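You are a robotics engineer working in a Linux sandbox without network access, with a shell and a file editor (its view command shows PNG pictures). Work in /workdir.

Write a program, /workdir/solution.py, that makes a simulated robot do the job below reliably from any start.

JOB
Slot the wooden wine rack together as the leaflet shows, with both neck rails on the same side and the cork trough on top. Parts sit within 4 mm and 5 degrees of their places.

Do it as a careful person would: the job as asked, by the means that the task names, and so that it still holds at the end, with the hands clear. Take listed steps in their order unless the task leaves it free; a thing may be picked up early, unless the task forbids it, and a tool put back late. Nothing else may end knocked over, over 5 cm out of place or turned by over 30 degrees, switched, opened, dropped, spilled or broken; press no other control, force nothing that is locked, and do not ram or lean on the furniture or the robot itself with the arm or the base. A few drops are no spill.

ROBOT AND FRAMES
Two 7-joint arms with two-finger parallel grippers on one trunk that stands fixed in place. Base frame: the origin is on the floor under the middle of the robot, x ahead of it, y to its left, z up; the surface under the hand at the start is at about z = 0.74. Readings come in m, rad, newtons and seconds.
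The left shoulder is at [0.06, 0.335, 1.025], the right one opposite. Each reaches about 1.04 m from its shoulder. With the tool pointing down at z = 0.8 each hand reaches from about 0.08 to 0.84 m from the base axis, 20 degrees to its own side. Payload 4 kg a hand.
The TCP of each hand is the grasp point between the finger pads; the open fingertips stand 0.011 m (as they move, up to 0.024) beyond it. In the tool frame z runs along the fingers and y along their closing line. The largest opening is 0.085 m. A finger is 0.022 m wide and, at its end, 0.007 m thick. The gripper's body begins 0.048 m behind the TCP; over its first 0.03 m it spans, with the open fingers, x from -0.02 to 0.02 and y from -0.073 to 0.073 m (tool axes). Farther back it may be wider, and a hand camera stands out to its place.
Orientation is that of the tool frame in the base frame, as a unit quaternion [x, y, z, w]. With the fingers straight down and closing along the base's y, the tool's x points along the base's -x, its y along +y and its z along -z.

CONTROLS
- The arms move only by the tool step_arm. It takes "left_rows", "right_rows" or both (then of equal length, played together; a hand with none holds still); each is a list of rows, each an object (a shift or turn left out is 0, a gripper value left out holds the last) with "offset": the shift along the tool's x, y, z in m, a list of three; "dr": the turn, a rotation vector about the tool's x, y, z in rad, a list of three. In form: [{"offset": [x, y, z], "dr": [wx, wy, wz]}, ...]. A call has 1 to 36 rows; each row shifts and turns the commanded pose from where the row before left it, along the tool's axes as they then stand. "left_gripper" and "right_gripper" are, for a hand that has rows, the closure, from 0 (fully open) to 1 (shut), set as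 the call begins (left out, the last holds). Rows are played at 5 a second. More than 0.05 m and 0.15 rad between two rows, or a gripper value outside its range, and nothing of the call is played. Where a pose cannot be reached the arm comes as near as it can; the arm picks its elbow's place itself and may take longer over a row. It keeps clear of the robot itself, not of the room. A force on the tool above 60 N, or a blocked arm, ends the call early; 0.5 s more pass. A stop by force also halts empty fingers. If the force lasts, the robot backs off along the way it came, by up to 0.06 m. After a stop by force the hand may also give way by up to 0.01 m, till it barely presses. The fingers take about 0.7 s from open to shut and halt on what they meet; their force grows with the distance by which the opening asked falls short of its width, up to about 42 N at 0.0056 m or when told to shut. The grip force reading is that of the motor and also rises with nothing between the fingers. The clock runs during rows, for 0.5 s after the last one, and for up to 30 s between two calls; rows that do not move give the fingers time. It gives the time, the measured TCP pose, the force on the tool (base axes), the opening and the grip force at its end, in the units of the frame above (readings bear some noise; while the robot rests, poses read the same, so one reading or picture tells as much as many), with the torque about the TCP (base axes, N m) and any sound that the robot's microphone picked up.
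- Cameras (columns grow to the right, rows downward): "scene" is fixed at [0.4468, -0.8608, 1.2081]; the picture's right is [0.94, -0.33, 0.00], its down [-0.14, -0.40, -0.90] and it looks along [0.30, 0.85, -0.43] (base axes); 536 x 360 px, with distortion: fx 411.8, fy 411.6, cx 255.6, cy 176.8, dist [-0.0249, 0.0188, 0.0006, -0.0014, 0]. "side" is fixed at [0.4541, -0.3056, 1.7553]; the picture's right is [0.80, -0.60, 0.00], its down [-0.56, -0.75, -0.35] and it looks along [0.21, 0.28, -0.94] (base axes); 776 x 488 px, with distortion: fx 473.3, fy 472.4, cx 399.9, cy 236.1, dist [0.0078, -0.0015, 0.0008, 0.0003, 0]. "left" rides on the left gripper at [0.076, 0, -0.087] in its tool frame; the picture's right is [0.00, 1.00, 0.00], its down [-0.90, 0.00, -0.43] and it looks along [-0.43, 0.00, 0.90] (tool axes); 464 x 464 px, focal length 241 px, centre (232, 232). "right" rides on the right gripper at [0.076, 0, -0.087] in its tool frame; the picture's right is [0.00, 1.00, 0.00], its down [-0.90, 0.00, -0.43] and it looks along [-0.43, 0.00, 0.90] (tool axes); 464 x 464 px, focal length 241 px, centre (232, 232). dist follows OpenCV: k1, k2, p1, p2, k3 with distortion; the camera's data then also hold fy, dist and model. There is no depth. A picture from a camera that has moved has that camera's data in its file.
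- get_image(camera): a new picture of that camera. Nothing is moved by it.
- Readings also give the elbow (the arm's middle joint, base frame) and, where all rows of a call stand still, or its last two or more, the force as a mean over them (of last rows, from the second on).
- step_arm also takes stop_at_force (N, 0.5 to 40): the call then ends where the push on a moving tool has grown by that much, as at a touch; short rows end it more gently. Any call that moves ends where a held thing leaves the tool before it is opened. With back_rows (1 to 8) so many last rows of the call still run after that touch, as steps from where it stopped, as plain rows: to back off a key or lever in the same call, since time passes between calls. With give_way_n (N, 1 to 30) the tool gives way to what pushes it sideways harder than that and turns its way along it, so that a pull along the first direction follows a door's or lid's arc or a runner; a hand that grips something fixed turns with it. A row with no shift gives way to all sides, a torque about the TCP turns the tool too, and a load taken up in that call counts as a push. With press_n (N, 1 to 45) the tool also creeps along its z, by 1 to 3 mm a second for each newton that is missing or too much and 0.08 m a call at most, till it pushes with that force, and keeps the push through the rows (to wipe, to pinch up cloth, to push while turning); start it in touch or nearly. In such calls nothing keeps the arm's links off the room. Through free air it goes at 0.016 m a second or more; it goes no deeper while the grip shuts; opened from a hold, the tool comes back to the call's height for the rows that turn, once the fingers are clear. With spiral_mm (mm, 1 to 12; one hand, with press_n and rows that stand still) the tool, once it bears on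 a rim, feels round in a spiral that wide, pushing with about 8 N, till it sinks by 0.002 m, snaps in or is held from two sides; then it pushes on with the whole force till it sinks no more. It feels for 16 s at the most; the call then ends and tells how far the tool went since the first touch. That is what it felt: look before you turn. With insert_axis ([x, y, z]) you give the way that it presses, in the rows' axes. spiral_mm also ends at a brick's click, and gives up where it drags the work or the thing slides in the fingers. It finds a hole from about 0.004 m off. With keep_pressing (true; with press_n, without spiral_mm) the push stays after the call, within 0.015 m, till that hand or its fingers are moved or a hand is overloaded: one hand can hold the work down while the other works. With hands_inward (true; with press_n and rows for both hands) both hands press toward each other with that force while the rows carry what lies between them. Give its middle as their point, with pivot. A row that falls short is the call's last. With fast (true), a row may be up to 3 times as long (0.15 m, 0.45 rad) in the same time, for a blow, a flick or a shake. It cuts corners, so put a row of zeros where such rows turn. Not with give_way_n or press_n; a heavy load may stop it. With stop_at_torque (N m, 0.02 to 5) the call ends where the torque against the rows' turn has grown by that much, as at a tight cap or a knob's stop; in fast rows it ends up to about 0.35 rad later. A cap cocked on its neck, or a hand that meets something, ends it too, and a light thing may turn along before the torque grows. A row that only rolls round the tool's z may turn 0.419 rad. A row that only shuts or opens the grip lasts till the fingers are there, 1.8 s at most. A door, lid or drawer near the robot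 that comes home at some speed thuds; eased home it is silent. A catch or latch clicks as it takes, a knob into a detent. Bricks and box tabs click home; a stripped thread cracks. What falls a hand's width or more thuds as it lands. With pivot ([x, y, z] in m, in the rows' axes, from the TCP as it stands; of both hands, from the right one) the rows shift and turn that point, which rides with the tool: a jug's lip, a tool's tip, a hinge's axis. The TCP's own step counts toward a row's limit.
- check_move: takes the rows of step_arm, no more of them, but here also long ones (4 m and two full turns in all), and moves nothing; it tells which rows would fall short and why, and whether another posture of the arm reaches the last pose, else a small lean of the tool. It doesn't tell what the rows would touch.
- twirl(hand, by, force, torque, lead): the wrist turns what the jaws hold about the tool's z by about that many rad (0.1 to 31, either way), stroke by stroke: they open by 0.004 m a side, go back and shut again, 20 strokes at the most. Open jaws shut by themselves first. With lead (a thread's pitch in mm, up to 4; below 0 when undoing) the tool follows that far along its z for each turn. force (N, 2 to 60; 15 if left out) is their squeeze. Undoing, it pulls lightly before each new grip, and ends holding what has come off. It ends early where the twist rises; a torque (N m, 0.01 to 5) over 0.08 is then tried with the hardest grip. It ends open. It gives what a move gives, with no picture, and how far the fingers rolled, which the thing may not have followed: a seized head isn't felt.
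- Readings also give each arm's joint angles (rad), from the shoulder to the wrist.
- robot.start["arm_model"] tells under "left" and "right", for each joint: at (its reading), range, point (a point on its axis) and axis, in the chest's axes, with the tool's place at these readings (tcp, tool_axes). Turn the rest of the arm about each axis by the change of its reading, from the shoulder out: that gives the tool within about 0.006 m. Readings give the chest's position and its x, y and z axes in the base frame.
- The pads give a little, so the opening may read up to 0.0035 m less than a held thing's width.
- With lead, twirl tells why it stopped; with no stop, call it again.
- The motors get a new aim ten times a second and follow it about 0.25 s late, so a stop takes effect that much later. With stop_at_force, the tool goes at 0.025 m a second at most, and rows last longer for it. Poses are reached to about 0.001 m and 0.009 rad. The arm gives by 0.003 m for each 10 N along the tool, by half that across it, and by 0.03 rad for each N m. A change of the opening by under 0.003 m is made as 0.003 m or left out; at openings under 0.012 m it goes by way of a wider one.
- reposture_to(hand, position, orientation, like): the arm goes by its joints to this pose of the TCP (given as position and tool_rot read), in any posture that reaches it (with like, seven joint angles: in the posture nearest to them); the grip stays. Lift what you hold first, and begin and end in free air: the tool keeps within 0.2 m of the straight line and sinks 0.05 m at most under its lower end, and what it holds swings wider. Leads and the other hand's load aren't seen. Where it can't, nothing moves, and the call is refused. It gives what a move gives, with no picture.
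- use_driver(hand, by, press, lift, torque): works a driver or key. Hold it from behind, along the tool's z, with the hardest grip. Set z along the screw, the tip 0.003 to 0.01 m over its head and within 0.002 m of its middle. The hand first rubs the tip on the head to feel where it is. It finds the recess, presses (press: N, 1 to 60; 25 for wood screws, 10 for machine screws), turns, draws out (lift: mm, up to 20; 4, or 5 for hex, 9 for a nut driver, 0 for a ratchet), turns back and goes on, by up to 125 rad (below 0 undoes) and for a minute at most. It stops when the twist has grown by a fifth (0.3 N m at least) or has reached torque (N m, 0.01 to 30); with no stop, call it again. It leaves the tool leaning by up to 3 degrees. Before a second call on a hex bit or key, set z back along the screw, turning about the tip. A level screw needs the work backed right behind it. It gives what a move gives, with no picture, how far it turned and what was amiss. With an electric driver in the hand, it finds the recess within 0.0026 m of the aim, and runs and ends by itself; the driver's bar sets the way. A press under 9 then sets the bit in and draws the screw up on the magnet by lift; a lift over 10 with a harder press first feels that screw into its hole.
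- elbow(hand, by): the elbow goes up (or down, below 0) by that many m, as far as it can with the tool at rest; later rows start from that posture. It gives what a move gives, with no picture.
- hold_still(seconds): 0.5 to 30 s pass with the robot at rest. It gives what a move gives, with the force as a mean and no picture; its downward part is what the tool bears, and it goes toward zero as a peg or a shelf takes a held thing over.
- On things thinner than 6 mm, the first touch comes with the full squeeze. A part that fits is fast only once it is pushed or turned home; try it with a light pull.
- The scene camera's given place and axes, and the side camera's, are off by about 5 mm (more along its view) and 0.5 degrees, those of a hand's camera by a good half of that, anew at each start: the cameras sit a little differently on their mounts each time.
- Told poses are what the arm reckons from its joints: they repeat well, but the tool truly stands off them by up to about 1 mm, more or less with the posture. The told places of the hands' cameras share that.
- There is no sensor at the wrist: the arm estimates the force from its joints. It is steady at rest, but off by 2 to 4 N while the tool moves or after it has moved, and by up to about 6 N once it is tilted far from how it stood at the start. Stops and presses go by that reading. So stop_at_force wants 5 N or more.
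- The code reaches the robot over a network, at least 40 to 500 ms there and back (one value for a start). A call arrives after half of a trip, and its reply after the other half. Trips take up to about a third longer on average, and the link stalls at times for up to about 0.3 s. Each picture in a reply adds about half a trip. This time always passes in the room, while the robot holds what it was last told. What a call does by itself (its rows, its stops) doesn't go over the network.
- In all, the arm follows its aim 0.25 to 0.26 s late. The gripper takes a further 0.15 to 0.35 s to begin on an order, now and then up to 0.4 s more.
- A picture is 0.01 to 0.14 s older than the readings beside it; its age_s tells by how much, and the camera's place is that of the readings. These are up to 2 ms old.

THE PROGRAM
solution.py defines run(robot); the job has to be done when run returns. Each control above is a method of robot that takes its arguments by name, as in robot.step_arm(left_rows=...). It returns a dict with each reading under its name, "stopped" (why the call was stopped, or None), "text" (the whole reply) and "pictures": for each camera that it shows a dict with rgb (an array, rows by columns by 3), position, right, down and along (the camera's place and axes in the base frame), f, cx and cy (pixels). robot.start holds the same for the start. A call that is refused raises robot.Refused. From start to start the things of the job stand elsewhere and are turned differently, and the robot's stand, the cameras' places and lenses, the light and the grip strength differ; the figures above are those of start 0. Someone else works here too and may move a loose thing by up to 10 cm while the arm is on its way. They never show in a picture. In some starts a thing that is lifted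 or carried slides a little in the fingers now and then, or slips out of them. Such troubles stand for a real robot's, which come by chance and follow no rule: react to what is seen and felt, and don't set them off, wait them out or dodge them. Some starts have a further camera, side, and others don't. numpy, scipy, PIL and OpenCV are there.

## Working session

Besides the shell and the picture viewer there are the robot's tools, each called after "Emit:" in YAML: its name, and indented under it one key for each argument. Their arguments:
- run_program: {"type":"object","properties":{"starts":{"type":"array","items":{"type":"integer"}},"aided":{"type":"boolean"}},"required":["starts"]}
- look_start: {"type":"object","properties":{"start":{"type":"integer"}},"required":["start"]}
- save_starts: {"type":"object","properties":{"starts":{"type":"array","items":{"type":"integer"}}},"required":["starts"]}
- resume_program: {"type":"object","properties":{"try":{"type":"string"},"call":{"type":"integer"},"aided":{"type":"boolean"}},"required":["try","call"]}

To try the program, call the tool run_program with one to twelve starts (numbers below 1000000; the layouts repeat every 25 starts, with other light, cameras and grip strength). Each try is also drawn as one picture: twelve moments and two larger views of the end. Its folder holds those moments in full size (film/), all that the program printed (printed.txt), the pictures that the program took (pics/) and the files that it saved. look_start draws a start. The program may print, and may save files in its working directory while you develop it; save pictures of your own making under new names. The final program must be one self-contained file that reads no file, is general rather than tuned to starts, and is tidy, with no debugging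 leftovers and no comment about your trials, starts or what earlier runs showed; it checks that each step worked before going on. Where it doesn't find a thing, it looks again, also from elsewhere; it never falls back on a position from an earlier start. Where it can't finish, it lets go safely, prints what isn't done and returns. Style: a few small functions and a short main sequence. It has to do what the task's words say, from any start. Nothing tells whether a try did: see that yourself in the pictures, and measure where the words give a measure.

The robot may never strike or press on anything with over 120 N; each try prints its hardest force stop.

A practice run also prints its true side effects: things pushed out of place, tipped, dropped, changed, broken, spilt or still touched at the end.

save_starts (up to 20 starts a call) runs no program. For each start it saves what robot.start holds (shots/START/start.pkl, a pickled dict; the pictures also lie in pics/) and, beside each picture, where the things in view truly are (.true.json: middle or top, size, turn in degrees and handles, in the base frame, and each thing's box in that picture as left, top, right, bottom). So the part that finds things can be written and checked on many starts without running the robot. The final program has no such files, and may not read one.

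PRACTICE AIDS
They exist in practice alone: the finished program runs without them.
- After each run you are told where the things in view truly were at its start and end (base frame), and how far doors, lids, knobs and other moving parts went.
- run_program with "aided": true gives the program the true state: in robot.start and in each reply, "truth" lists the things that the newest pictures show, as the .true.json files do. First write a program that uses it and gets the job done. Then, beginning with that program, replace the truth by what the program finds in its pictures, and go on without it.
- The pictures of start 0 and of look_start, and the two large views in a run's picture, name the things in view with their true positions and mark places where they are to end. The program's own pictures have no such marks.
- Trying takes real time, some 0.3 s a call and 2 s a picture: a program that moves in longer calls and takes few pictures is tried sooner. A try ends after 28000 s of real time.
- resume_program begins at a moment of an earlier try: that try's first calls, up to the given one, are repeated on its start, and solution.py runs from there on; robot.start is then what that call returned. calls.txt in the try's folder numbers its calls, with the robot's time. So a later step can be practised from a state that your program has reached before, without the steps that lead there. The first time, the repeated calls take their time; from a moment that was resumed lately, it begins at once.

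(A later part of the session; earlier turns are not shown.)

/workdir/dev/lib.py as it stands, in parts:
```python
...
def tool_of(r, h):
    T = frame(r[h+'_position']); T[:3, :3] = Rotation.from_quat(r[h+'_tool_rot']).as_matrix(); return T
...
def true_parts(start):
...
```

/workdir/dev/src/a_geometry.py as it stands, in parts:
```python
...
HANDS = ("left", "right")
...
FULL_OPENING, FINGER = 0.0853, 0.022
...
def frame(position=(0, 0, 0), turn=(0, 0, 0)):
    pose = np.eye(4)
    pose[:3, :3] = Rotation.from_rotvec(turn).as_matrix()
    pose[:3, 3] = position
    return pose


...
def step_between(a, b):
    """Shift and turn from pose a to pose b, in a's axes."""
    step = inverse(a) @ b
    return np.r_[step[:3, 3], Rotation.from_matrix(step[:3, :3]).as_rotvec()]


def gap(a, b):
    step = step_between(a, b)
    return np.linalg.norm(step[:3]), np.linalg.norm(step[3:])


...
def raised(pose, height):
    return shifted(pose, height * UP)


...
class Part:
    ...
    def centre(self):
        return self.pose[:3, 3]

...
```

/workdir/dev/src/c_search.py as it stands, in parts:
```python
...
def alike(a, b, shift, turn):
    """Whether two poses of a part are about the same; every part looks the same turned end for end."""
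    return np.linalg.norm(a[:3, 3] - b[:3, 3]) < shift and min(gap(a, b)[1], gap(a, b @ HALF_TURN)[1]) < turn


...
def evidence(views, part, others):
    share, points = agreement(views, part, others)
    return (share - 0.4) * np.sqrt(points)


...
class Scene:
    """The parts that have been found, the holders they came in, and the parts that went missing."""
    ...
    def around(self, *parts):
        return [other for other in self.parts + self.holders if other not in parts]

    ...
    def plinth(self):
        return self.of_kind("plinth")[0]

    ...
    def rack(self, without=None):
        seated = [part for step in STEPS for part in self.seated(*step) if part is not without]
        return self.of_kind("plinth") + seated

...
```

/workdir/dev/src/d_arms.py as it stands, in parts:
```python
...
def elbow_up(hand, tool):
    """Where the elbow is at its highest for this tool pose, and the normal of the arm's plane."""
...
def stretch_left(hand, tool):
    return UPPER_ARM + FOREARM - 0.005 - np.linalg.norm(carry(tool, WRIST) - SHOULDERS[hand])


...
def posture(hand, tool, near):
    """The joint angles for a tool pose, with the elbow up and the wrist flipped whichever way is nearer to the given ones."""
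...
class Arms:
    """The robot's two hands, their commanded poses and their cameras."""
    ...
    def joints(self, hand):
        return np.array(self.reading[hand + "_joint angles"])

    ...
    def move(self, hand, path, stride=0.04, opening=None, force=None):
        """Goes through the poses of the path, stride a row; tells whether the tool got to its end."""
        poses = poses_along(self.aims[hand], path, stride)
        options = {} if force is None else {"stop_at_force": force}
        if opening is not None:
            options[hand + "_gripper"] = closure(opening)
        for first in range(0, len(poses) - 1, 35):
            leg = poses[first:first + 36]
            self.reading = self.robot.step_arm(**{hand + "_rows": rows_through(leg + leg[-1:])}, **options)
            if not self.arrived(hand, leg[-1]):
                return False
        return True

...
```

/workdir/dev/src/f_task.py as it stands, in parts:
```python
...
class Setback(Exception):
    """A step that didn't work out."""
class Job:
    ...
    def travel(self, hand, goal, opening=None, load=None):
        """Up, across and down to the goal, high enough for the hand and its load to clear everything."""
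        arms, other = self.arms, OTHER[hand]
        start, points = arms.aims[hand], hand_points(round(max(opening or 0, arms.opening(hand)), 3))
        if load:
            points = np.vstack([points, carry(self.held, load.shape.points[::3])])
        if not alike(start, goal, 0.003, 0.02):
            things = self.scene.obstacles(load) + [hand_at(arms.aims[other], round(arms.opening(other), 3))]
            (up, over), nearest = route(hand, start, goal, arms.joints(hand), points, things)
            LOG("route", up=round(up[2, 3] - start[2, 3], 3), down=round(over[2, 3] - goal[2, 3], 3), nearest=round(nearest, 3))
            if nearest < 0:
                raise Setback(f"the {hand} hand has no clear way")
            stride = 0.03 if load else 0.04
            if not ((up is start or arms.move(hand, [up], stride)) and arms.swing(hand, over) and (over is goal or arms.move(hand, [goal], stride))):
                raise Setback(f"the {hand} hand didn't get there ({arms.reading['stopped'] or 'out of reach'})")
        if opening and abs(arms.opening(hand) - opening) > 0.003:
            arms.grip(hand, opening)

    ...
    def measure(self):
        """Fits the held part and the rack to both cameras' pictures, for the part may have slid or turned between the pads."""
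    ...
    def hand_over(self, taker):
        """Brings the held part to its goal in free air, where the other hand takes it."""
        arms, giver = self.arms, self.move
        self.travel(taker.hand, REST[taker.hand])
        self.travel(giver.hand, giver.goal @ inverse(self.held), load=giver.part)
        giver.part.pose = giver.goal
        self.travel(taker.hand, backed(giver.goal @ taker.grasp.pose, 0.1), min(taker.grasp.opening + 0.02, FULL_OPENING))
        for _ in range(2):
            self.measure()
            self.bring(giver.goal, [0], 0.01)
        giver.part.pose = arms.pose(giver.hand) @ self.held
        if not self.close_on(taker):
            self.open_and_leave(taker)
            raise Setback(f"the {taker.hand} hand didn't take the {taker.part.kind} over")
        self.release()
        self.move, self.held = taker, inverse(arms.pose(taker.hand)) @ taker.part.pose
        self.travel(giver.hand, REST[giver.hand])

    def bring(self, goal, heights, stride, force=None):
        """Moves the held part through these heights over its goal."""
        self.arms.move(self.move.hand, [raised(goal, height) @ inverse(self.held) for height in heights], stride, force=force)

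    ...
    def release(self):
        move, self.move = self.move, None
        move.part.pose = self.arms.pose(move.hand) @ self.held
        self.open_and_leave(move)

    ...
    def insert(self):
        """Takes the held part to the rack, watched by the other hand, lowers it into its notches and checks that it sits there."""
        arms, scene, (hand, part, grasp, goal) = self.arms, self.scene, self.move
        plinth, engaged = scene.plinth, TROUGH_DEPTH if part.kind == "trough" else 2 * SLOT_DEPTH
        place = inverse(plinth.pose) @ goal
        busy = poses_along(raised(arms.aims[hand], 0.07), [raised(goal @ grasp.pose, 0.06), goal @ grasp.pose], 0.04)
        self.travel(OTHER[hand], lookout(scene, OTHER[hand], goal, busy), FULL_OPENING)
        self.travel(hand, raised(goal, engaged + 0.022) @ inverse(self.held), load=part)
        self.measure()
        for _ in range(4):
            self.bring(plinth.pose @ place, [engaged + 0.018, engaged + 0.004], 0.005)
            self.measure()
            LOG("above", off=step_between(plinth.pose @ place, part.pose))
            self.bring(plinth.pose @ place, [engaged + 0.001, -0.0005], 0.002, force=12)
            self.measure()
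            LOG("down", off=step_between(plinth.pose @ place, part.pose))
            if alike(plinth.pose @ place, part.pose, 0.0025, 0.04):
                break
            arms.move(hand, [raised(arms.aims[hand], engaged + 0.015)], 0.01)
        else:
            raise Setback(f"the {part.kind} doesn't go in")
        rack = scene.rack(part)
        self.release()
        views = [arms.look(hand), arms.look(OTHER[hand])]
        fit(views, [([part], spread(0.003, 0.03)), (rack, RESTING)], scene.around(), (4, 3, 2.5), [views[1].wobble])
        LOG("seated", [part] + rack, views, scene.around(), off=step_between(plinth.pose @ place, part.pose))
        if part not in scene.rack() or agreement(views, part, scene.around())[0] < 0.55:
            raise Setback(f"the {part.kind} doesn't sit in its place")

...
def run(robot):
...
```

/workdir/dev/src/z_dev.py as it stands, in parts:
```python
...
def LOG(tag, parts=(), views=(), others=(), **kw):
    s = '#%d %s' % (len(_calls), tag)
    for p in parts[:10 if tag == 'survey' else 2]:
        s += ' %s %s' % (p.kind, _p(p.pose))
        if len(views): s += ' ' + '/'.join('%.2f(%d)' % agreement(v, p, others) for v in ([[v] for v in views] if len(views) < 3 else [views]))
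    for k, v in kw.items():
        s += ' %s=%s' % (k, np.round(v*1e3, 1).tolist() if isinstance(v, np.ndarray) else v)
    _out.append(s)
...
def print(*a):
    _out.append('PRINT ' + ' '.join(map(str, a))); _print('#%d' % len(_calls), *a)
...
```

```bash
cd /workdir; cat dev/src/b_vision.py; cat dev/src/c_search.py
```

```text
# ------------------------------------------------------------------ fitting edges in pictures

class Unknown:
    """A pose that a fit may change, with how far it is likely to be off (m and rad, in its axes)."""

    def __init__(self, pose, spread):
        self.pose, self.prior, self.spread = pose, pose, np.array(spread, float)


def spread(shift, turn):
    return [shift] * 3 + [turn] * 3


class View:
    """A hand camera's picture, with the camera's pose and the hands that may be in the way."""

    def __init__(self, picture, mount, hands):
        self.told = frame(picture["position"])
        self.told[:3, :3] = Rotation.from_matrix(
            np.column_stack([picture[axis] for axis in ("right", "down", "along")])).as_matrix()
        self.image = (picture["rgb"].astype(np.float32) + 40) ** 2
        self.focal, self.centre = picture["f"], np.array([picture["cx"], picture["cy"]]) - 0.5
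        self.mount, self.hands = mount, hands
        self.wobble = Unknown(np.eye(4), spread(0.0006, 0.0015))

    @property
    def pose(self):
        return self.told @ self.mount.pose @ self.wobble.pose

    def project(self, points):
        local = carry(inverse(self.pose), points)
        return self.centre + self.focal * local[..., :2] / np.maximum(local[..., 2:], 0.01)

    def sees(self, points, parts=()):
        pixels = self.project(points)
        seen = ((pixels > 4) & (pixels < np.array(self.image.shape[1::-1]) - 5)).all(1)
        for thing in [*self.hands, *parts]:
            index, to_local = np.flatnonzero(seen), inverse(thing.pose)
            seen[index] = ~thing.shape.blocks(carry(to_local, points[index]), carry(to_local, self.pose[:3, 3]))
        return seen

    def edges_of(self, part, parts):
        """The part's visible edge points (in its own frame), their pixels and their normals."""
        shape = part.shape
        seen = self.sees(carry(part.pose, shape.points + 0.0003 * shape.outward), parts)
        points, tangents = shape.points[seen], shape.tangents[seen]
        pixels = self.project(carry(part.pose, points))
        along = self.project(carry(part.pose, points + 0.003 * tangents)) - pixels
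        length = np.linalg.norm(along, axis=1) + 1e-9
        normals = along[:, ::-1] * (-1, 1) / length[:, None]
        keep = length > 0.7
        return points[keep], pixels[keep], normals[keep]

    def steps_near(self, pixels, normals, reach):
        """The three strongest colour steps along each normal: their offsets and strengths."""
        offsets = np.arange(-reach - 1.5, reach + 1.6, 0.5)
        line = pixels[:, None] + offsets[None, :, None] * normals[:, None]
        colours = sum(cv2.remap(self.image, (line + side * normals[:, None, ::-1] * (-1, 1)).astype(np.float32),
                                None, cv2.INTER_LINEAR, borderMode=cv2.BORDER_REPLICATE) for side in (-1.2, 0, 1.2))
        slope = np.linalg.norm(colours[:, 3:] + colours[:, 2:-1] - colours[:, 1:-2] - colours[:, :-3], axis=2)
        before, here, after = slope[:, :-2], slope[:, 1:-1], slope[:, 2:]
        brightness = (colours[:, 2:-3] + colours[:, 3:-2]).mean(2)
        peaks = np.where((here > before) & (here >= after), here, 0) / (2 * brightness)
        places = offsets[2:-3] + 0.25 + 0.25 * (before - after) / np.minimum(before - 2 * here + after, -1e-6)
        best = np.argsort(-peaks, axis=1)[:, :3]
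        return np.take_along_axis(places, best, 1), np.take_along_axis(peaks, best, 1)


def crowded(pixels, normals):
    """Edge points that have a second edge running so close by that the two blur into one."""
    a, b = cKDTree(pixels).query_pairs(4.0, output_type="ndarray").T
    apart = np.abs(((pixels[a] - pixels[b]) * normals[a]).sum(1))
    close = (apart > 0.6) & (apart < 2.2) & (np.abs((normals[a] * normals[b]).sum(1)) > 0.93)
    return np.isin(np.arange(len(pixels)), np.r_[a[close], b[close]])


def match_edges(view, part, parts, reach):
    points, pixels, normals = view.edges_of(part, parts)
    if len(points) < 5:
        return None
    offsets, strengths = view.steps_near(pixels, normals, reach)
    trust = np.clip((strengths - 0.02) / 0.10, 0, 1) * (strengths / (strengths[:, :1] + 1e-6)) ** 0.5
    trust *= np.where(crowded(pixels, normals), 0.15, 1)[:, None]
    return points, normals, (pixels * normals).sum(1)[:, None] + offsets, trust


def edge_equations(view, part, body, match, scale):
    """Weighted residuals and their slopes by the body's pose and by the camera's."""
    points, normals, found, trust = match
    to_camera = inverse(view.pose)
    local = carry(to_camera @ part.pose, points)
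    ray = local[:, :2] / local[:, 2:]
    misses = found - ((view.centre + view.focal * ray) * normals).sum(1)[:, None]
    weights = trust / (1 + (misses / scale) ** 2) ** 2
    chosen = np.arange(len(points)), weights.argmax(1)
    slope = view.focal / local[:, 2:] * np.c_[normals, -(ray * normals).sum(1)]
    in_body = slope @ (to_camera @ body.pose)[:3, :3]
    by_body = np.c_[in_body, np.cross(carry(inverse(body.pose) @ part.pose, points), in_body)]
    return misses[chosen], weights[chosen], by_body, -np.c_[slope, np.cross(local, slope)]


def fit(views, groups, others=(), reaches=(6, 4, 2.5), cameras=()):
    """Moves each group of parts, as one body, till its edges lie on those of the pictures.

    groups holds pairs of a list of parts and the spread of its pose. others only hide things.
    cameras are those of the views' wobbles and mounts that are to be fitted along."""
    bodies = [Unknown(parts[0].pose, group_spread) for parts, group_spread in groups]
    members = [(part, body, inverse(body.pose) @ part.pose) for (parts, _), body in zip(groups, bodies) for part in parts]
    everything = list({*others, *(part for part, _, _ in members)})
    unknowns = bodies + list(cameras)
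    columns = {unknown: 6 * i + np.arange(6) for i, unknown in enumerate(unknowns)}
    for reach in reaches:
        matches = [(view, part, body, match_edges(view, part, everything, reach)) for view in views for part, body, _ in members]
        for scale in reach * np.array([0.7, 0.5, 0.4, 0.3]):
            stiffness = np.concatenate([unknown.spread for unknown in unknowns]) ** -2.0
            normal = np.diag(stiffness)
            pull = -stiffness * np.concatenate([step_between(u.prior, u.pose) for u in unknowns])
            for view, part, body, match in matches:
                if match:
                    misses, weights, by_body, by_camera = edge_equations(view, part, body, match, scale)
                    moved = [u for u in (body, view.wobble, view.mount) if u in columns]
                    slopes = np.hstack([by_body, by_camera, by_camera][:len(moved)])
                    index = np.concatenate([columns[u] for u in moved])
                    normal[np.ix_(index, index)] += slopes.T @ (weights[:, None] * slopes)
                    pull[index] += slopes.T @ (weights * misses)
            for unknown, step in zip(unknowns, np.linalg.solve(normal, pull).reshape(-1, 6)):
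                unknown.pose = unknown.pose @ frame(step[:3], step[3:])
            for part, body, place in members:
                part.pose = body.pose @ place


def agreement(views, part, others=()):
    """The share of the part's visible edges that the pictures show, and how many points that rests on."""
    hits = []
    for view in views:
        _, pixels, normals = view.edges_of(part, list({part, *others}))
        if len(pixels):
            offsets, strengths = view.steps_near(pixels, normals, 2.5)
            hits += list(((np.abs(offsets) < 1.0) & (strengths > np.maximum(0.05, 0.4 * strengths[:, :1]))).any(1))
    return (np.mean(hits) if hits else 0.0), len(hits)


# ------------------------------------------------------------------ searching for parts

RANDOM = np.random.default_rng(0)
RESTING = [0.01, 0.01, 0.0003, 0.001, 0.001, 0.05]
ANY_WAY = spread(0.01, 0.1)


def edge_field(view, known):
    """Each pixel's edge direction, as the cosine and sine of twice its angle, where nothing known explains it;
    and, as a third layer, where no known thing would hide an edge."""
    smooth = cv2.GaussianBlur(np.log(view.image) / 16, (0, 0), 0.7)
    field = ((cv2.Sobel(smooth, -1, 0, 1) - 1j * cv2.Sobel(smooth, -1, 1, 0)) ** 2).sum(2)
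    field /= np.abs(field) + 0.04 ** 2
    grid = np.mgrid[2:field.shape[0]:4, 2:field.shape[1]:4].T.swapaxes(0, 1)[..., ::-1]
    far = carry(view.pose, np.c_[(grid.reshape(-1, 2) - view.centre) / view.focal, np.ones(grid.size // 2)])
    free, bare = (cv2.resize(cv2.erode(view.sees(far, things).reshape(grid.shape[:2]).astype(np.float32), None), field.shape[::-1])
                  for things in ([], known))
    for part in known:
        _, pixels, normals = view.edges_of(part, known)
        strokes = pixels[:, None] + np.array([[-1.5], [1.5]]) * normals[:, None, ::-1] * (-1, 1)
        cv2.polylines(free, np.round(strokes).astype(np.int32), False, 0, 3)
    return np.dstack([field.real * free, field.imag * free, bare]).astype(np.float32)


def blurred(field, blur):
    """The edges, widened and set off against their surroundings; the third layer is the cost of finding none."""
    edges = cv2.GaussianBlur(field[..., :2], (0, 0), blur) - cv2.GaussianBlur(field[..., :2], (0, 0), 4 * blur)
    return np.dstack([edges, field[..., 2] * 0.08 / blur])


def edge_scores(view, field, shape, poses):
    """How well the shape's lengthwise edges, and its other ones, follow the picture's in each of the poses."""
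    pick = shape.landmarks
    points, tangents, outward = (a[pick].T.astype(np.float32) for a in (shape.points, shape.tangents, shape.outward))
    local = (inverse(view.pose) @ poses).astype(np.float32)
    turns, places = np.ascontiguousarray(local[:, :3, :3].swapaxes(0, 1)), local[:, :3, 3].T[..., None]
    x, y, z = turns @ points + places
    dx, dy, dz = turns @ tangents
    eye = -(turns * places).sum(0)
    facing = eye @ outward - (points * outward).sum(0) > -0.5 * z
    z = np.maximum(z, 0.01)
    x, y = x / z, y / z
    dx, dy = dx - x * dz, dy - y * dz
    focal, (column, row) = np.float32(view.focal), view.centre.astype(np.float32)
    found = cv2.remap(field, focal * x + column, focal * y + row, cv2.INTER_NEAREST)
    along = found[..., 0] * (dx * dx - dy * dy) + found[..., 1] * 2 * dx * dy
    return (facing * (along / (dx * dx + dy * dy + 0.02) - found[..., 2])).reshape(len(poses), 2, -1).sum(2)


def jiggled(poses, sizes):
    steps = RANDOM.normal(size=(len(poses), 6)) * sizes
    return poses @ frames(steps[:, :3], Rotation.from_rotvec(steps[:, 3:]))


def best_distinct(poses, scores):
    """The indices of the poses, best first, without those that are much like a better one."""
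    order = np.argsort(-scores)
    cells = np.round(np.c_[poses[:, :3, 3] / 0.008, np.abs(poses[:, :3, 0]) * 6, poses[:, 2, 1:3] * 2])[order]
    return order[np.sort(np.unique(cells @ RANDOM.random(8), return_index=True)[1])]


def likely_poses(views, known, shape, poses, free):
    """Lets the best of the guessed poses climb towards the pictures' edges, ever more sharply."""
    plain = [edge_field(view, known) for view in views]
    sizes = np.r_[np.ones(3), 1 / np.hypot(np.roll(shape.high, 1), np.roll(shape.high, 2))] * free

    def scores(poses):
        both = np.vstack([sum(edge_scores(view, field, shape, poses[i:i + 1000]) for view, field in zip(views, fields))
                          for i in range(0, len(poses), 1000)])
        return both.min(1) + 0.1 * both.sum(1)

    for blur, keep, rounds in (3.0, 3000, 12), (2.0, 1000, 25), (1.2, 300, 40):
        fields = [blurred(field, blur) for field in plain]
        best = scores(poses)
        order = best_distinct(poses, best)[:keep]
        poses, best = poses[order], best[order]
        for _ in range(rounds):
            tried = jiggled(poses, 0.001 * blur * sizes)
            new = scores(tried)
            poses[new > best], best = tried[new > best], np.maximum(best, new)
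    return poses[best_distinct(poses, best)]


def alike(a, b, shift, turn):
    """Whether two poses of a part are about the same; every part looks the same turned end for end."""
    return np.linalg.norm(a[:3, 3] - b[:3, 3]) < shift and min(gap(a, b)[1], gap(a, b @ HALF_TURN)[1]) < turn


def overlap(part, other):
    return other.shape.holds(carry(inverse(other.pose) @ part.pose, part.shape.points - 0.003 * part.shape.outward)).sum() > 5


def mixed(count, *choices):
    """Random numbers, each from one of several normal distributions (mean, size)."""
    draws = np.array([mean + size * RANDOM.normal(size=count) for mean, size in choices])
    return draws[RANDOM.integers(len(choices), size=count), np.arange(count)]


def standing_guesses(shape, count=100000):
    """Random poses in which the shape stands anywhere in front of the robot."""
    places = np.c_[RANDOM.uniform((0.55, -0.65), (0.90, 0.50), (count, 2)), np.full(count, BOARD_Z - shape.low[2])]
    return frames(places, Rotation.from_euler("z", mixed(count, (0, 0.06), (0, 2))[:, None]))


def fallen_guesses(part, count=200000):
    """Random poses in which a lost part may have come to rest, most of them near its last place."""
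    yaw = heading(part.pose) + mixed(count, (0, 0.05), (0, 0.2), (0, 2))
    pitch = mixed(count, (0, 0), (0, 0.02), (0, 0.25))
    roll = mixed(count, (0, 0), (0, 0.6), (0, 2), (QUARTER, 0.2), (-QUARTER, 0.2))
    turns = Rotation.from_euler("ZYX", np.c_[yaw, pitch, roll])
    drop = max(part.points[:, 2].min() - BOARD_Z, 0.06)
    lowest = BOARD_Z + mixed(count, (0, 0), (0, 0), (0.003, 0.009), (0.003, 0.009), (0.6 * drop, 0.4 * drop))
    places = part.centre[:2] + mixed(count, (0.03, 0), (0.07, 0))[:, None] * RANDOM.normal(size=(count, 2))
    return frames(np.c_[places, lowest + np.abs(turns.as_matrix()[:, 2]) @ part.shape.high], turns)


def evidence(views, part, others):
    share, points = agreement(views, part, others)
    return (share - 0.4) * np.sqrt(points)


def candidates(views, known, kind, guesses, freedom):
    """Parts of this kind, and their lookalikes, fitted to the edges that the known things leave over."""
    def possible(part):
        return part.points[:, 2].min() > TABLE_Z - 0.004 and not any(overlap(part, other) for other in known)

    def ranked(parts):
        return sorted(itertools.islice(filter(possible, parts), 40), key=lambda part: -evidence(views, part, known))

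    def fitted(pose):
        part = Part(kind, pose)
        fit(views, [([part], freedom)], known, reaches=(5, 4, 3, 2.5))
        return part

    free = np.array(freedom) > spread(0.004, 0.04)
    rough = ranked(Part(kind, pose) for pose in likely_poses(views, known, SHAPES[kind], guesses, free))
    found = ranked(fitted(part.pose) for part in rough[:6])
    if found and free.all():
        near = jiggled(np.tile(found[0].pose, (8, 1, 1)), [0.002, 0.004, 0.004, 0.25, 0.02, 0.02])
        found = ranked(found + [fitted(pose) for pose in near])
        found += ranked(fitted(part.pose @ UPSIDE_DOWN) for part in found[:2])
    return [Part(twin, part.pose) for part in found for twin in KIT if twin[-4:] == kind[-4:]]


# ------------------------------------------------------------------ what is known of the work

class Scene:
    """The parts that have been found, the holders they came in, and the parts that went missing."""

    def __init__(self):
        self.parts, self.holders, self.lost = [], [], []

    def around(self, *parts):
        return [other for other in self.parts + self.holders if other not in parts]

    def obstacles(self, *parts):
        """The leaflet stands right behind the work, and to its left there may be a wall or a door."""
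        corner = frame(np.max([holder.centre for holder in self.holders] or [(9, 9, 0)], axis=0) * (1, 1, 0))
        return self.around(*parts) + [Obstacle(solid, corner) for solid in (LEAFLET, WALL)]

    def of_kind(self, kind):
        return [part for part in self.parts if part.kind == kind]

    def missing(self):
        return [kind for kind, count in KIT.items() if len(self.of_kind(kind)) < count]

    @property
    def plinth(self):
        return self.of_kind("plinth")[0]

    def seated(self, kind, place):
        return [part for plinth in self.of_kind("plinth") for part in self.of_kind(kind)
                if alike(part.pose, plinth.pose @ place, 0.003, 0.05)]

    def rack(self, without=None):
        seated = [part for step in STEPS for part in self.seated(*step) if part is not without]
        return self.of_kind("plinth") + seated

    def lose(self, part):
        if part in self.parts:
            self.parts.remove(part)
            self.lost.append(part)

    def refit(self, views, cameras):
        """Fits the known parts to the pictures, and gives up those that aren't there."""
        rack = self.rack()
        groups = [[part] for part in self.parts if part not in rack] + [rack] * bool(rack)
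        if groups:
            fit(views, [(group, RESTING if group[0].upright else ANY_WAY) for group in groups], self.holders, cameras=cameras)
        for part, (share, points) in [(part, agreement(views, part, self.around())) for part in self.parts]:
            if share < 0.6 and points > 100:
                self.lose(part)

    def search(self, views, freedom):
        """Adds those of the missing parts that the pictures clearly show."""
        found = []
        for kind in self.missing():
            fallen = [fallen_guesses(part) for part in self.lost if part.kind == kind and freedom is ANY_WAY]
            guesses = np.concatenate([standing_guesses(SHAPES[kind])] + fallen[-2:])
            found += candidates(views, self.around(), kind, guesses, freedom)
        for part in sorted(found, key=lambda part: -evidence(views, part, self.around())):
            if (part.kind in self.missing() and evidence(views, part, self.around()) > 4
                    and not any(overlap(part, other) for other in self.around())):
                self.parts.append(part)
                if part.kind == "side" and part.pose[2, 2] < 0:  # A side is the same either way up.
                    part.pose = part.pose @ UPSIDE_DOWN

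    def update(self, views, mounts):
        """The first pictures, where all parts still stand, also calibrate the cameras' mounts."""
        first = not self.holders
        cameras = [view.wobble for view in views] + (mounts if first else [])
        self.refit(views, cameras)
        for freedom in (RESTING, RESTING, ANY_WAY) if first else (ANY_WAY, ANY_WAY):
            if self.missing():
                self.search(views, freedom)
                self.refit(views, cameras)
        self.lost = [part for part in self.lost if part.kind in self.missing()]

    def note_holders(self):
        for part in self.parts:
            kind = part.kind[-4:] + " holder"
            if kind in SHAPES and part.upright:
                self.holders.append(Part(kind, level((*part.centre[:2], BOARD_Z + SHAPES[kind].high[2]), heading(part.pose))))
```

```bash
cd /workdir; python3 - <<'E'
import re
p='dev/src/f_task.py'; s=open(p).read()
s=s.replace("        if not alike(start, goal, 0.003, 0.02):\n","        if np.any(np.greater(gap(start, goal), (0.003, 0.02))):\n")
old=s[s.index("        self.measure()\n        for _ in range(4):"):s.index("        rack = scene.rack(part)\n        self.release()")]
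new='''        for stroke in range(9):
            views, goal = self.measure(), plinth.pose @ place
            LOG("stroke", stroke=stroke, off=step_between(goal, part.pose), rack=[round(evidence(views, other, scene.around()), 1) for other in scene.rack(part)])
            if max(evidence(views, other, scene.around()) for other in scene.rack(part)) < 2:
                raise Setback("the rack isn't where it was")
            if alike(goal, part.pose, 0.0025, 0.04):
                break
            if stroke % 2:
                self.bring(goal, [engaged + 0.001, -0.0005], 0.002, force=12)
            else:
                arms.move(hand, [raised(arms.aims[hand], max(goal[2, 3] + engaged + 0.018 - part.centre[2], 0))], 0.01)
                self.bring(goal, [engaged + 0.018, engaged + 0.004], 0.005)
        else:
            raise Setback(f"the {part.kind} doesn't go in")
'''
s=s.replace(old,new)
open(p,'w').write(s)
E
cat dev/dry.py; cat /tmp/e4.py; cat dev/sum.py; cat dev/state.py; cat dev/lib.py | head -60
```

```text
exec(open('/workdir/dev/lib.py').read())
def scene_of(st):
    sc=Scene(); sc.parts=true_parts(st); sc.note_holders(); pl=sc.plinth
    return sc, building_site(sc)
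def tl(T): return '%3.0f/%2.0f'%(np.degrees(heading(T)),np.degrees(np.arccos(-T[2,2])))
if __name__=='__main__':
  for st in map(int, sys.argv[1:]):
    sc,target=scene_of(st); pl=sc.plinth; t=time.time()
    if len(sc.parts)<10: print(st,'incomplete',sc.missing()); continue
    if np.cos(heading(pl.pose) - RACK_YAW) < 0: pl.pose = pl.pose @ HALF_TURN
    m=direct_move(sc,pl,target); m=m[0] if m else None
    s='%2d %s pl:%s'%(st,np.round(target[:2,3],2),m and m.hand[0]+tl(pl.pose@m.grasp.pose)); pl.pose=target
    for kind,place in STEPS:
        part=min((p for p in sc.of_kind(kind) if p not in sc.rack()), key=lambda p: gap(p.pose, pl.pose)[0])
        m=direct_move(sc,part,pl.pose@place)
        if not m: s+=' | %s NONE'%kind; part.pose=pl.pose@place; continue
        m=m[0]
        g=m.grasp.pose; above=backed(part.pose@g,0.07)
        lo=lookout(sc,OTHER[m.hand],m.goal,poses_along(raised(part.pose@g,0.07),[raised(m.goal@g,0.06),m.goal@g],0.04))
        s+=' |%s%2.0f x%2.0f d%2.0f e%2.0f,%2.0f L%.2f'%(m.hand[0],np.degrees(np.arccos(-g[2,2])),g[0,3]*1e3,(part.shape.high[2]-g[2,3])*1e3,ease(m.hand,part.pose@g)*1e3,ease(m.hand,raised(m.goal@g,0.05))*1e3,np.linalg.norm(carry(lo,CAMERA)-m.goal[:3,3]))
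        part.pose=m.goal
    print(s,'%.0fs'%(time.time()-t),flush=True)
exec(open('/workdir/dev/state.py').read())
sc=state('011_start7',3)
def show(moves,part):
    pose=part.pose
    for m in moves:
        print('    ',m.hand,'w%.0f'%(m.grasp.width*1e3),'at x%.0f'%(m.grasp.pose[0,3]*1e3),tl(pose@m.grasp.pose),'->',tl(m.goal@m.grasp.pose),np.round(m.goal[:3,3],2),'wrist',np.round(carry(m.goal@m.grasp.pose,WRIST),2)); pose=m.goal
for part in sc.parts:
    if part.upright: continue
    for rep in range(3):
        t=time.time(); goal=sc.plinth.pose@STEPS[4 if part.kind=='neck rail' else 5][1]
        moves=relay(sc,part,goal); print(part.kind,len(moves),'%.0fs'%(time.time()-t)); show(moves,part)
import sys,re
for n in sys.argv[1:]:
    print('==',n)
    for l in open(f'/workdir/runs/{n}/log.txt'):
        if l.startswith('PRINT'): print('   ',l.strip()[6:150])
        elif re.match(r'#\d+ survey',l):
            odd=[f'{k} [{a}|{b}] {c}' for k,a,b,c in re.findall(r'(plinth|side|neck rail|belly rail|trough) \[([^|]*)\|([^\]]*)\] (\S+)',l) if max(abs(float(x)) for x in b.split()[1:])>3 or float(c[:4])<0.7]
            print(l.split()[0],'survey',*odd,l[l.index('missing'):].strip())
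        elif re.match(r'#\d+ plan',l) and l.count("('")>1: print(l.strip().replace('0.','.'))
        elif re.match(r'#\d+ seated',l): print(l.split()[0],'seated',l.split()[2],l[l.index('off='):].strip())
# rebuild a Scene from a run's log: holders from the first survey, parts from survey number n
exec(open('/workdir/dev/lib.py').read())
import re
def parts_of(line):
    out=[]
    for k,a,b in re.findall(r'(plinth|side|neck rail|belly rail|trough) \[([^|]*)\|([^\]]*)\]',line):
        T=frame(np.array(a.split(),float)/1e3); T[:3,:3]=Rotation.from_euler('ZYX',np.array(b.split(),float),degrees=True).as_matrix(); out.append(Part(k,T))
    return out
def state(name,n):
    L=[l for l in open(f'/workdir/runs/{name}/log.txt') if re.match(r'#\d+ survey',l)]
    sc=Scene(); sc.parts=parts_of(L[0]); sc.note_holders(); sc.parts=parts_of(L[n]); return sc
def tl(T): return '%4.0f/%2.0f'%(np.degrees(heading(T)),np.degrees(np.arccos(-T[2,2])))
import glob, pickle, json, time, os, sys
for _f in sorted(glob.glob('/workdir/dev/src/[a-y]_*.py')):
    exec(compile(open(_f).read(), _f, 'exec'))
np.set_printoptions(precision=3, suppress=True, linewidth=170)
def tool_of(r, h):
    T = frame(r[h+'_position']); T[:3, :3] = Rotation.from_quat(r[h+'_tool_rot']).as_matrix(); return T
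def load_views(path):
    L = pickle.load(open(path, 'rb'))
    mounts = {h: Unknown(np.eye(4), spread(0.003, 0.006)) for h in HANDS}
    views = []
    for h, r, s in L:
        hands = [hand_at(tool_of(s, k), s[k+'_opening'], k != h) for k in HANDS]
        v = View(r['pictures'][h], mounts[h], hands); v.rgb = r['pictures'][h]['rgb']; v.hand = h; views.append(v)
    return views, mounts
def true_parts(start):
    th = {}
    for f in glob.glob(f'/workdir/shots/{start%25}/pics/*.true.json'):
        for t in json.load(open(f))['things']: th[(t['name'], tuple(t['centre']))] = t
    out = []
    for t in sorted(th.values(), key=lambda t: t['centre'][1]):
        k = {'rack plinth': 'plinth', 'rack side': 'side', 'cork trough': 'trough'}.get(t['name'], t['name'])
        if k in SHAPES: out.append(Part(k, level(t['centre'], np.radians(t['yaw']+(90 if k == 'plinth' else 0)))))
    return out
def draw(v, parts, s=2, hide=None):
    rgb = np.clip(np.sqrt(v.image)-40, 0, 255)
    im = cv2.resize((255*(rgb[:, :, ::-1]/255)**0.8).astype('u1'), None, fx=s, fy=s, interpolation=cv2.INTER_CUBIC)
    for p in parts:
        _, px, n = v.edges_of(p, list({*parts, *(hide or [])}))
        if not len(px): continue
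        o, st = v.steps_near(px, n, 2.5); ok = ((np.abs(o) < 1) & (st > np.maximum(.05, .4*st[:, :1]))).any(1)
        for q, k in zip(px, ok):
            cv2.circle(im, tuple(np.round(((q+0.5)*s-0.5)*16).astype(int).tolist()), 14, (0, 255, 0) if k else (0, 0, 255), -1, cv2.LINE_AA, 4)
    return im
def sheet(ims, cols, path='/tmp/a.png'):
    ims = list(ims)
    while len(ims) % cols: ims.append(ims[0]*0)
    cv2.imwrite(path, np.vstack([np.hstack(ims[i:i+cols]) for i in range(0, len(ims), cols)]))
def pstr(T):
    e = Rotation.from_matrix(T[:3, :3]).as_euler('ZYX', degrees=True)
    return '[%.1f %.1f %.1f | yaw %.2f pitch %.2f roll %.2f]' % (*(T[:3, 3]*1e3), *e)
def load_run(name):
    """start dict and calls of a run, with the pictures' rgb put back"""
    d = (glob.glob(f'/workdir/runs/{name}') or sorted(glob.glob(f'/workdir/runs/{name}*')))[0]
    start, calls = pickle.load(open(d+'/calls.pkl', 'rb'))
    files = [f for f in sorted(glob.glob(d+'/pics/*.png')) if not os.path.basename(f).startswith('000_')]
    shots = [(c, p) for n, kw, r in calls for c, p in r.get('pictures', {}).items()]
    files = files[len(files)-len(shots):]
    for f, (c, p) in zip(files, shots):
        assert f.endswith(c+'.png'), (f, c)
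        p['rgb'] = cv2.imread(f)[:, :, ::-1].copy(); p['file'] = f
    return start, calls
def run_views(name):
    start, calls = load_run(name); s = start; out = {}
    mounts = {h: Unknown(np.eye(4), spread(0.003, 0.006)) for h in HANDS}
    for i, (n, kw, r) in enumerate(calls):
        if 'left_position' in r: s = r
        for h, p in r.get('pictures', {}).items():
            if h in HANDS:
                v = View(p, mounts[h], [hand_at(tool_of(s, k), s[k+'_opening'], k != h) for k in HANDS])
                v.rgb, v.hand, v.reading = p['rgb'], h, s; out[i+1] = v
```

```bash
cd /workdir; cat > dev/kin.py <<'E'
# whole program on an ideal fake robot with perfect vision: checks plans and routes
exec(open('/workdir/dev/lib.py').read())
import types
VERB=os.environ.get('V')
def LOG(tag,*a,**kw):
    if tag=='route':
        S['near']=min(S['near'],kw['nearest']); 
        if VERB: print(tag,kw)
class Fake:
    class Refused(Exception): pass
    def __init__(s,st):
        s.start=pickle.load(open(f'/workdir/shots/{st}/start.pkl','rb')); s.r=dict(s.start); s.r['stopped']=None; s.calls=0
        s.T={h:tool_of(s.r,h) for h in HANDS}
    def put(s,h,T,j=None):
        s.T[h]=T; s.r=dict(s.r); s.r[h+'_position']=T[:3,3]; s.r[h+'_tool_rot']=Rotation.from_matrix(T[:3,:3]).as_quat()
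        s.r[h+'_joint angles']=posture(h,T,np.array(s.r[h+'_joint angles'])) if j is None else j
        S['stretch']=min(S['stretch'],stretch_left(h,T)); S['j']=np.maximum(S['j'],np.abs(s.r[h+'_joint angles']))
        if h=='left': S['ey']=max(S['ey'],elbow_up(h,T)[0][1])
    def step_arm(s,**kw):
        s.calls+=1
        for h in HANDS:
            for row in kw.get(h+'_rows',[]):
                o,d=row.get('offset',(0,0,0)),row.get('dr',(0,0,0)); assert np.linalg.norm(o)<=0.05 and np.linalg.norm(d)<=0.15
                if row: s.put(h,s.T[h]@frame(o,d))
            if h+'_gripper' in kw: s.r=dict(s.r); s.r[h+'_opening']=max(FULL_OPENING*(1-kw[h+'_gripper']),0.012)
        return s.r
    def reposture_to(s,hand,position,orientation,like):
        s.calls+=1; S['rep']+=1
        if VERB: print('   rep',hand,np.round(position,2),np.round(like,1))
        s.put(hand,frame(position,Rotation.from_quat(orientation).as_rotvec()),np.array(like)); return s.r
def fit(*a,**k): pass
def agreement(*a,**k): return 1,1000
Arms.look=lambda s,h: types.SimpleNamespace(wobble=None)
Job.holding=lambda s,m: True
def update(s,views,mounts):
    if not s.holders: s.parts=true_parts(ST)
    s.parts+=s.lost; s.lost=[]
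Scene.update=update
if __name__=='__main__':
  for ST in map(int,sys.argv[1:]):
    S=dict(near=9,stretch=9,j=np.zeros(7),ey=0,rep=0); t=time.time(); f=Fake(ST); print(ST,end=' '); run(f)
    print('   calls',f.calls,{k:np.round(v,3).tolist() for k,v in S.items()},'%.0fs'%(time.time()-t),flush=True)
E
V=1 timeout 550 python3 dev/kin.py 0 2>&1 | head -150
```

```text
0 route {'up': np.float64(0.0), 'down': np.float64(0.0), 'nearest': np.float64(0.289)}
   rep left [0.52 0.24 1.08] [0.2 0.3 0.  1.4 0.  1.4 2.2]
   rep left [0.54 0.26 1.11] [0.2 0.3 0.  1.3 0.  1.4 1.4]
   rep left [0.56 0.28 1.14] [0.1 0.3 0.  1.3 0.  1.4 0.7]
   rep left [0.58 0.3  1.18] [ 0.1  0.2  0.   1.2  0.   1.3 -0.1]
route {'up': np.float64(0.0), 'down': np.float64(0.0), 'nearest': np.float64(0.258)}
   rep right [ 0.51 -0.3   1.05] [ 0.1  0.3  0.   1.5 -0.   1.3  2.3]
   rep right [ 0.54 -0.33  1.09] [-0.   0.3  0.   1.4 -0.   1.3  1.6]
   rep right [ 0.57 -0.37  1.14] [-0.1  0.3  0.   1.3 -0.1  1.3  0.9]
   rep right [ 0.58 -0.42  1.18] [-0.2  0.3 -0.   1.2 -0.1  1.4  0.2]
route {'up': np.float64(0.0), 'down': np.float64(0.0), 'nearest': np.float64(0.322)}
   rep left [0.6  0.14 1.09] [ 0.4  0.3  0.   1.4  0.2  1.  -0.4]
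route {'up': np.float64(0.0), 'down': np.float64(0.0), 'nearest': np.float64(0.199)}
   rep left [0.7  0.09 0.96] [ 0.3  0.6  0.   1.6 -0.3  0.4  0.4]
route {'up': np.float64(0.0), 'down': np.float64(0.0), 'nearest': np.float64(0.184)}
   rep left [0.67 0.14 0.95] [ 0.3  0.6  0.   1.5 -0.   0.7 -0.3]
   rep left [0.65 0.23 0.97] [ 0.3  0.6  0.   1.3  0.3  1.  -0.9]
route {'up': np.float64(0.0), 'down': np.float64(0.0), 'nearest': np.float64(0.204)}
   rep left [0.63 0.22 0.97] [ 0.2  0.5  0.   1.6  0.1  0.7 -0.4]
   rep left [0.61 0.23 0.99] [ 0.2  0.3  0.   1.8 -0.1  0.4  0.1]
route {'up': np.float64(0.0), 'down': np.float64(0.0), 'nearest': np.float64(0.223)}
   rep left [0.62 0.26 1.08] [ 0.1  0.3  0.   1.5 -0.   0.9  0. ]
   rep left [0.58 0.3  1.18] [ 0.1  0.2  0.   1.2  0.   1.3 -0.1]
route {'up': np.float64(0.0), 'down': np.float64(0.0), 'nearest': np.float64(0.33)}
   rep right [ 0.61 -0.3   1.09] [ 0.1  0.3 -0.   1.5  0.1  1.  -0.1]
route {'up': np.float64(0.0), 'down': np.float64(0.0), 'nearest': np.float64(0.221)}
   rep right [ 0.63 -0.34  1.04] [ 0.1  0.4  0.   1.5  0.2  0.9 -0.6]
   rep right [ 0.65 -0.37  0.99] [ 0.1  0.5 -0.   1.5  0.4  0.9 -1.1]
route {'up': np.float64(0.0), 'down': np.float64(0.0), 'nearest': np.float64(0.169)}
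   rep right [ 0.62 -0.35  0.95] [ 0.   0.5  0.   1.5  0.1  1.  -0.4]
   rep right [ 0.61 -0.31  0.94] [-0.1  0.6  0.   1.4 -0.2  1.   0.4]
   rep right [ 0.63 -0.28  0.95] [-0.2  0.6  0.   1.4 -0.6  1.1  1.1]
   rep right [ 0.66 -0.26  0.99] [-0.2  0.6 -0.   1.4 -0.9  1.1  1.8]
route {'up': np.float64(0.0), 'down': np.float64(0.0), 'nearest': np.float64(0.182)}
   rep right [ 0.63 -0.26  0.95] [-0.1  0.5  0.   1.5 -0.6  0.9  1.2]
   rep right [ 0.62 -0.25  0.95] [ 0.1  0.5  0.   1.7 -0.2  0.6  0.5]
   rep right [ 0.63 -0.22  0.99] [ 0.2  0.4 -0.   1.8  0.1  0.4 -0.2]
route {'up': np.float64(0.0), 'down': np.float64(0.0), 'nearest': np.float64(0.221)}
   rep right [ 0.63 -0.33  1.08] [0.  0.3 0.  1.5 0.  0.9 0. ]
   rep right [ 0.58 -0.42  1.18] [-0.2  0.3 -0.   1.2 -0.1  1.4  0.2]
route {'up': np.float64(0.0), 'down': np.float64(0.0), 'nearest': np.float64(0.036)}
   rep left [0.7  0.07 0.85] [ 0.5  0.9  0.   1.2  0.2  0.7 -0.6]
route {'up': np.float64(0.0), 'down': np.float64(0.0), 'nearest': np.float64(0.023)}
   rep left [0.64 0.07 0.87] [ 0.5  0.8  0.   1.2  0.3  1.  -1.2]
   rep left [0.67 0.15 0.86] [ 0.4  0.7  0.   1.5  0.2  0.6 -0.5]
route {'up': np.float64(0.0), 'down': np.float64(0.0), 'nearest': np.float64(0.042)}
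   rep right [ 0.72 -0.52  1.14] [-0.1  0.4  0.   1.4  0.6  0.7 -0.2]
   rep right [ 0.81 -0.36  1.06] [-0.   0.5  0.   1.6  1.2  0.  -0.7]
   rep right [ 0.63 -0.12  0.89] [ 0.1  0.7 -0.   1.8  1.8 -0.6 -1.1]
route {'up': np.float64(0.06), 'down': np.float64(0.004), 'nearest': np.float64(0.025)}
   rep left [0.72 0.05 0.85] [ 0.4  0.9  0.   1.1 -0.1  0.8  0.2]
route {'up': np.float64(0.0), 'down': np.float64(0.0), 'nearest': np.float64(0.023)}
   rep left [0.68 0.27 0.86] [ 0.1  0.7  0.   1.4  0.   0.7 -0.1]
route {'up': np.float64(0.0), 'down': np.float64(0.0), 'nearest': np.float64(0.021)}
   rep right [ 0.53 -0.29  0.92] [-0.4  0.5 -0.   2.   2.  -0.9 -0.9]
route {'up': np.float64(0.09), 'down': np.float64(0.034), 'nearest': np.float64(0.021)}
   rep left [ 0.64 -0.1   0.88] [ 0.7  1.   0.   0.9  0.   1.  -0.2]
route {'up': np.float64(0.0), 'down': np.float64(0.0), 'nearest': np.float64(0.026)}
   rep left [0.58 0.3  1.18] [ 0.1  0.2  0.   1.2  0.   1.3 -0.1]
route {'up': np.float64(0.0), 'down': np.float64(0.0), 'nearest': np.float64(0.036)}
   rep right [ 0.7  -0.31  0.96] [-0.1  0.5  0.   1.9  1.4 -0.4 -0.8]
   rep right [ 0.73 -0.3   0.96] [ 0.1  0.6  0.   1.8  0.9  0.1 -0.6]
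   rep right [ 0.65 -0.2   0.91] [ 0.3  0.6 -0.   1.6  0.3  0.5 -0.5]
route {'up': np.float64(0.0), 'down': np.float64(0.0), 'nearest': np.float64(0.119)}
   rep left [0.61 0.16 1.1 ] [ 0.1  0.4  0.   1.4 -0.4  1.1  0.5]
   rep left [0.63 0.08 1.04] [ 0.2  0.5  0.   1.6 -0.8  0.8  1.1]
   rep left [0.65 0.07 0.95] [ 0.2  0.6  0.   1.7 -1.2  0.5  1.6]
route {'up': np.float64(0.105), 'down': np.float64(0.013), 'nearest': np.float64(0.027)}
   rep right [ 0.73 -0.15  0.95] [ 0.2  0.8  0.   1.1 -0.1  0.9  0.2]
   rep right [ 0.77 -0.08  0.95] [ 0.2  1.  -0.   0.7 -0.3  1.2  0.9]
route {'up': np.float64(0.002), 'down': np.float64(0.045), 'nearest': np.float64(0.022)}
   rep right [ 0.71 -0.18  0.95] [ 0.2  0.7  0.   1.2 -0.1  1.   0.3]
   rep right [ 0.66 -0.25  0.96] [ 0.2  0.5 -0.   1.5  0.1  0.8 -0.3]
route {'up': np.float64(0.0), 'down': np.float64(0.0), 'nearest': np.float64(0.077)}
   rep left [0.5  0.19 0.95] [-0.1  0.3  0.   2.1 -1.2  0.7  2.1]
route {'up': np.float64(0.195), 'down': np.float64(0.103), 'nearest': np.float64(0.032)}
   rep right [ 0.65 -0.11  1.04] [ 0.3  0.6  0.   1.1 -0.1  1.1  0.2]
   rep right [0.59 0.02 1.04] [ 0.5  0.6 -0.   1.1 -0.2  1.2  0.6]
route {'up': np.float64(0.0), 'down': np.float64(0.0), 'nearest': np.float64(0.019)}
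   rep left [0.51 0.19 0.91] [-0.   0.4  0.   2.  -0.9  0.7  1.5]
   rep left [0.55 0.2  0.88] [ 0.1  0.5  0.   1.8 -0.5  0.7  0.9]
   rep left [0.6  0.21 0.86] [ 0.2  0.6  0.   1.7 -0.2  0.6  0.3]
   rep left [0.67 0.21 0.86] [ 0.2  0.7  0.   1.5  0.1  0.6 -0.3]
route {'up': np.float64(0.0), 'down': np.float64(0.0), 'nearest': np.float64(0.052)}
   rep right [ 0.6  -0.05  0.98] [ 0.3  0.5  0.   1.5 -0.6  0.8  1.1]
   rep right [ 0.63 -0.12  1.01] [ 0.1  0.5 -0.   1.6 -0.9  0.8  1.6]
route {'up': np.float64(0.165), 'down': np.float64(0.0), 'nearest': np.float64(0.019)}
   rep left [0.72 0.05 0.97] [ 0.4  0.8  0.   0.9 -0.1  1.1  0.1]
route {'up': np.float64(0.0), 'down': np.float64(0.09), 'nearest': np.float64(0.018)}
   rep left [0.68 0.33 0.95] [ 0.   0.6  0.   1.5 -0.   0.8  0. ]
route {'up': np.float64(0.0), 'down': np.float64(0.0), 'nearest': np.float64(0.103)}
   rep right [ 0.54 -0.26  1.01] [-0.3  0.3 -0.   1.9 -0.9  1.   1.9]
route {'up': np.float64(0.21), 'down': np.float64(0.03), 'nearest': np.float64(0.018)}
   rep left [ 0.64 -0.1   1.  ] [ 0.7  0.8  0.   0.8  0.1  1.2 -0.2]
route {'up': np.float64(0.0), 'down': np.float64(0.0), 'nearest': np.float64(0.027)}
   rep right [ 0.54 -0.3   0.94] [-0.2  0.4  0.   1.9 -0.5  0.8  1.2]
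   rep right [ 0.58 -0.33  0.91] [-0.   0.4  0.   1.8 -0.2  0.5  0.4]
   rep right [ 0.64 -0.29  0.91] [ 0.1  0.5 -0.   1.8  0.2  0.3 -0.4]
route {'up': np.float64(0.0), 'down': np.float64(0.0), 'nearest': np.float64(0.051)}
   rep left [0.6  0.02 1.08] [ 0.5  0.3  0.   1.7  0.   0.4 -0. ]
route {'up': np.float64(0.21), 'down': np.float64(0.0), 'nearest': np.float64(0.019)}
   rep right [ 0.74 -0.2   1.06] [ 0.1  0.6  0.   1.  -0.2  1.1  0.3]
   rep right [ 0.77 -0.08  1.06] [ 0.2  0.9 -0.   0.5 -0.4  1.4  0.9]
route {'up': np.float64(0.0), 'down': np.float64(0.165), 'nearest': np.float64(0.018)}
   rep right [ 0.72 -0.23  1.07] [ 0.1  0.6  0.   1.  -0.2  1.2  0.4]
   rep right [ 0.66 -0.34  1.07] [-0.   0.4 -0.   1.3  0.   1.1 -0. ]
route {'up': np.float64(0.0), 'down': np.float64(0.0), 'nearest': np.float64(0.077)}
   rep left [0.57 0.12 1.04] [ 0.3  0.2  0.   1.8 -0.3  0.6  0.5]
   rep left [0.53 0.17 1.04] [ 0.1  0.2  0.   1.8 -0.6  0.8  1.1]
   rep left [0.5  0.19 1.08] [-0.1  0.1  0.   1.9 -0.9  1.   1.6]
route {'up': np.float64(0.315), 'down': np.float64(0.099), 'nearest': np.float64(0.031)}
   rep right [0.59 0.02 1.15] [ 0.5  0.6 -0.   0.7 -0.2  1.5  0.5]
route {'up': np.float64(0.0), 'down': np.float64(0.0), 'nearest': np.float64(0.077)}
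   rep left [0.52 0.2  1.1 ] [-0.   0.2  0.   1.7 -0.6  1.1  1.1]
   rep left [0.54 0.25 1.13] [ 0.   0.2  0.   1.4 -0.3  1.2  0.5]
   rep left [0.58 0.3  1.18] [ 0.1  0.2  0.   1.2  0.   1.3 -0.1]
route {'up': np.float64(0.0), 'down': np.float64(0.15), 'nearest': np.float64(0.02)}
   rep right [ 0.61 -0.09  1.06] [ 0.4  0.6  0.   1.1 -0.   1.3 -0.1]
   rep right [ 0.63 -0.19  1.05] [ 0.3  0.6  0.   1.   0.2  1.4 -0.8]
   rep right [ 0.63 -0.28  1.06] [ 0.3  0.6 -0.   1.   0.3  1.5 -1.5]
route {'up': np.float64(0.0), 'down': np.float64(0.0), 'nearest': np.float64(0.035)}
   rep right [ 0.56 -0.25  0.89] [ 0.6  0.6 -0.   1.8  1.   0.9 -2.2]
route {'up': np.float64(0.0), 'down': np.float64(0.0), 'nearest': np.float64(0.051)}
   rep right [ 0.68 -0.34  0.87] [ 0.1  0.7  0.   1.8  1.3  0.3 -1.8]
   rep right [ 0.68 -0.44  0.85] [-0.3  0.7  0.   1.8  1.7 -0.3 -1.3]
   rep right [ 0.55 -0.51  0.85] [-0.7  0.7 -0.   1.8  2.1 -0.8 -0.9]
route {'up': np.float64(0.0), 'down': np.float64(0.0), 'nearest': np.float64(0.086)}
   rep right [ 0.7  -0.71  0.91] [-0.6  0.8  0.   1.6  1.5 -0.3 -0.2]
   rep right [ 0.71 -0.81  0.95] [-0.5  0.8  0.   1.3  1.   0.3  0.5]
   rep right [ 0.68 -0.73  0.92] [-0.4  0.9  0.   1.   0.4  0.9  1.2]
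   rep right [ 0.67 -0.5   0.93] [-0.3  0.9 -0.   0.8 -0.1  1.5  1.9]
route {'up': np.float64(0.0), 'down': np.float64(0.0), 'nearest': np.float64(0.121)}
   rep right [ 0.66 -0.48  1.02] [-0.3  0.7  0.   0.9 -0.1  1.4  1.3]
   rep right [ 0.63 -0.45  1.11] [-0.2  0.5  0.   1.  -0.1  1.4  0.8]
   rep right [ 0.58 -0.42  1.18] [-0.2  0.3 -0.   1.2 -0.1  1.4  0.2]
route {'up': np.float64(0.0), 'down': np.float64(0.0), 'nearest': np.float64(0.053)}
   rep right [ 0.67 -0.38  1.  ] [-0.2  0.5  0.   1.5 -0.3  0.7  0.4]
   rep right [ 0.64 -0.4   0.84] [-0.1  0.6 -0.   1.9 -0.5  0.1  0.6]
route {'up': np.float64(0.0), 'down': np.float64(0.0), 'nearest': np.float64(0.057)}
   rep left [0.61 0.23 1.15] [-0.   0.4  0.   1.1 -0.4  1.5  0.7]
   rep left [0.64 0.19 1.16] [-0.1  0.6  0.   0.9 -0.8  1.6  1.5]
route {'up': np.float64(0.315), 'down': np.float64(0.011), 'nearest': np.float64(0.025)}
   rep right [ 0.72 -0.22  1.08] [ 0.3  0.6  0.   1.   0.2  1.2 -0.5]
   rep right [ 0.68 -0.03  1.09] [ 0.7  0.8 -0.   0.6  0.5  1.5 -1.2]
route {'up': np.float64(0.0), 'down': np.float64(0.0), 'nearest': np.float64(0.057)}
   rep left [0.61 0.23 1.15] [-0.   0.4  0.   1.1 -0.4  1.5  0.7]
   rep left [0.58 0.3  1.18] [ 0.1  0.2  0.   1.2  0.   1.3 -0.1]
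route {'up': np.float64(0.0), 'down': np.float64(0.0), 'nearest': np.float64(0.043)}
   rep right [ 0.66 -0.24  1.14] [ 0.3  0.5  0.   0.9  0.2  1.5 -0.5]
   rep right [ 0.58 -0.42  1.18] [-0.2  0.3 -0.   1.2 -0.1  1.4  0.2]
```

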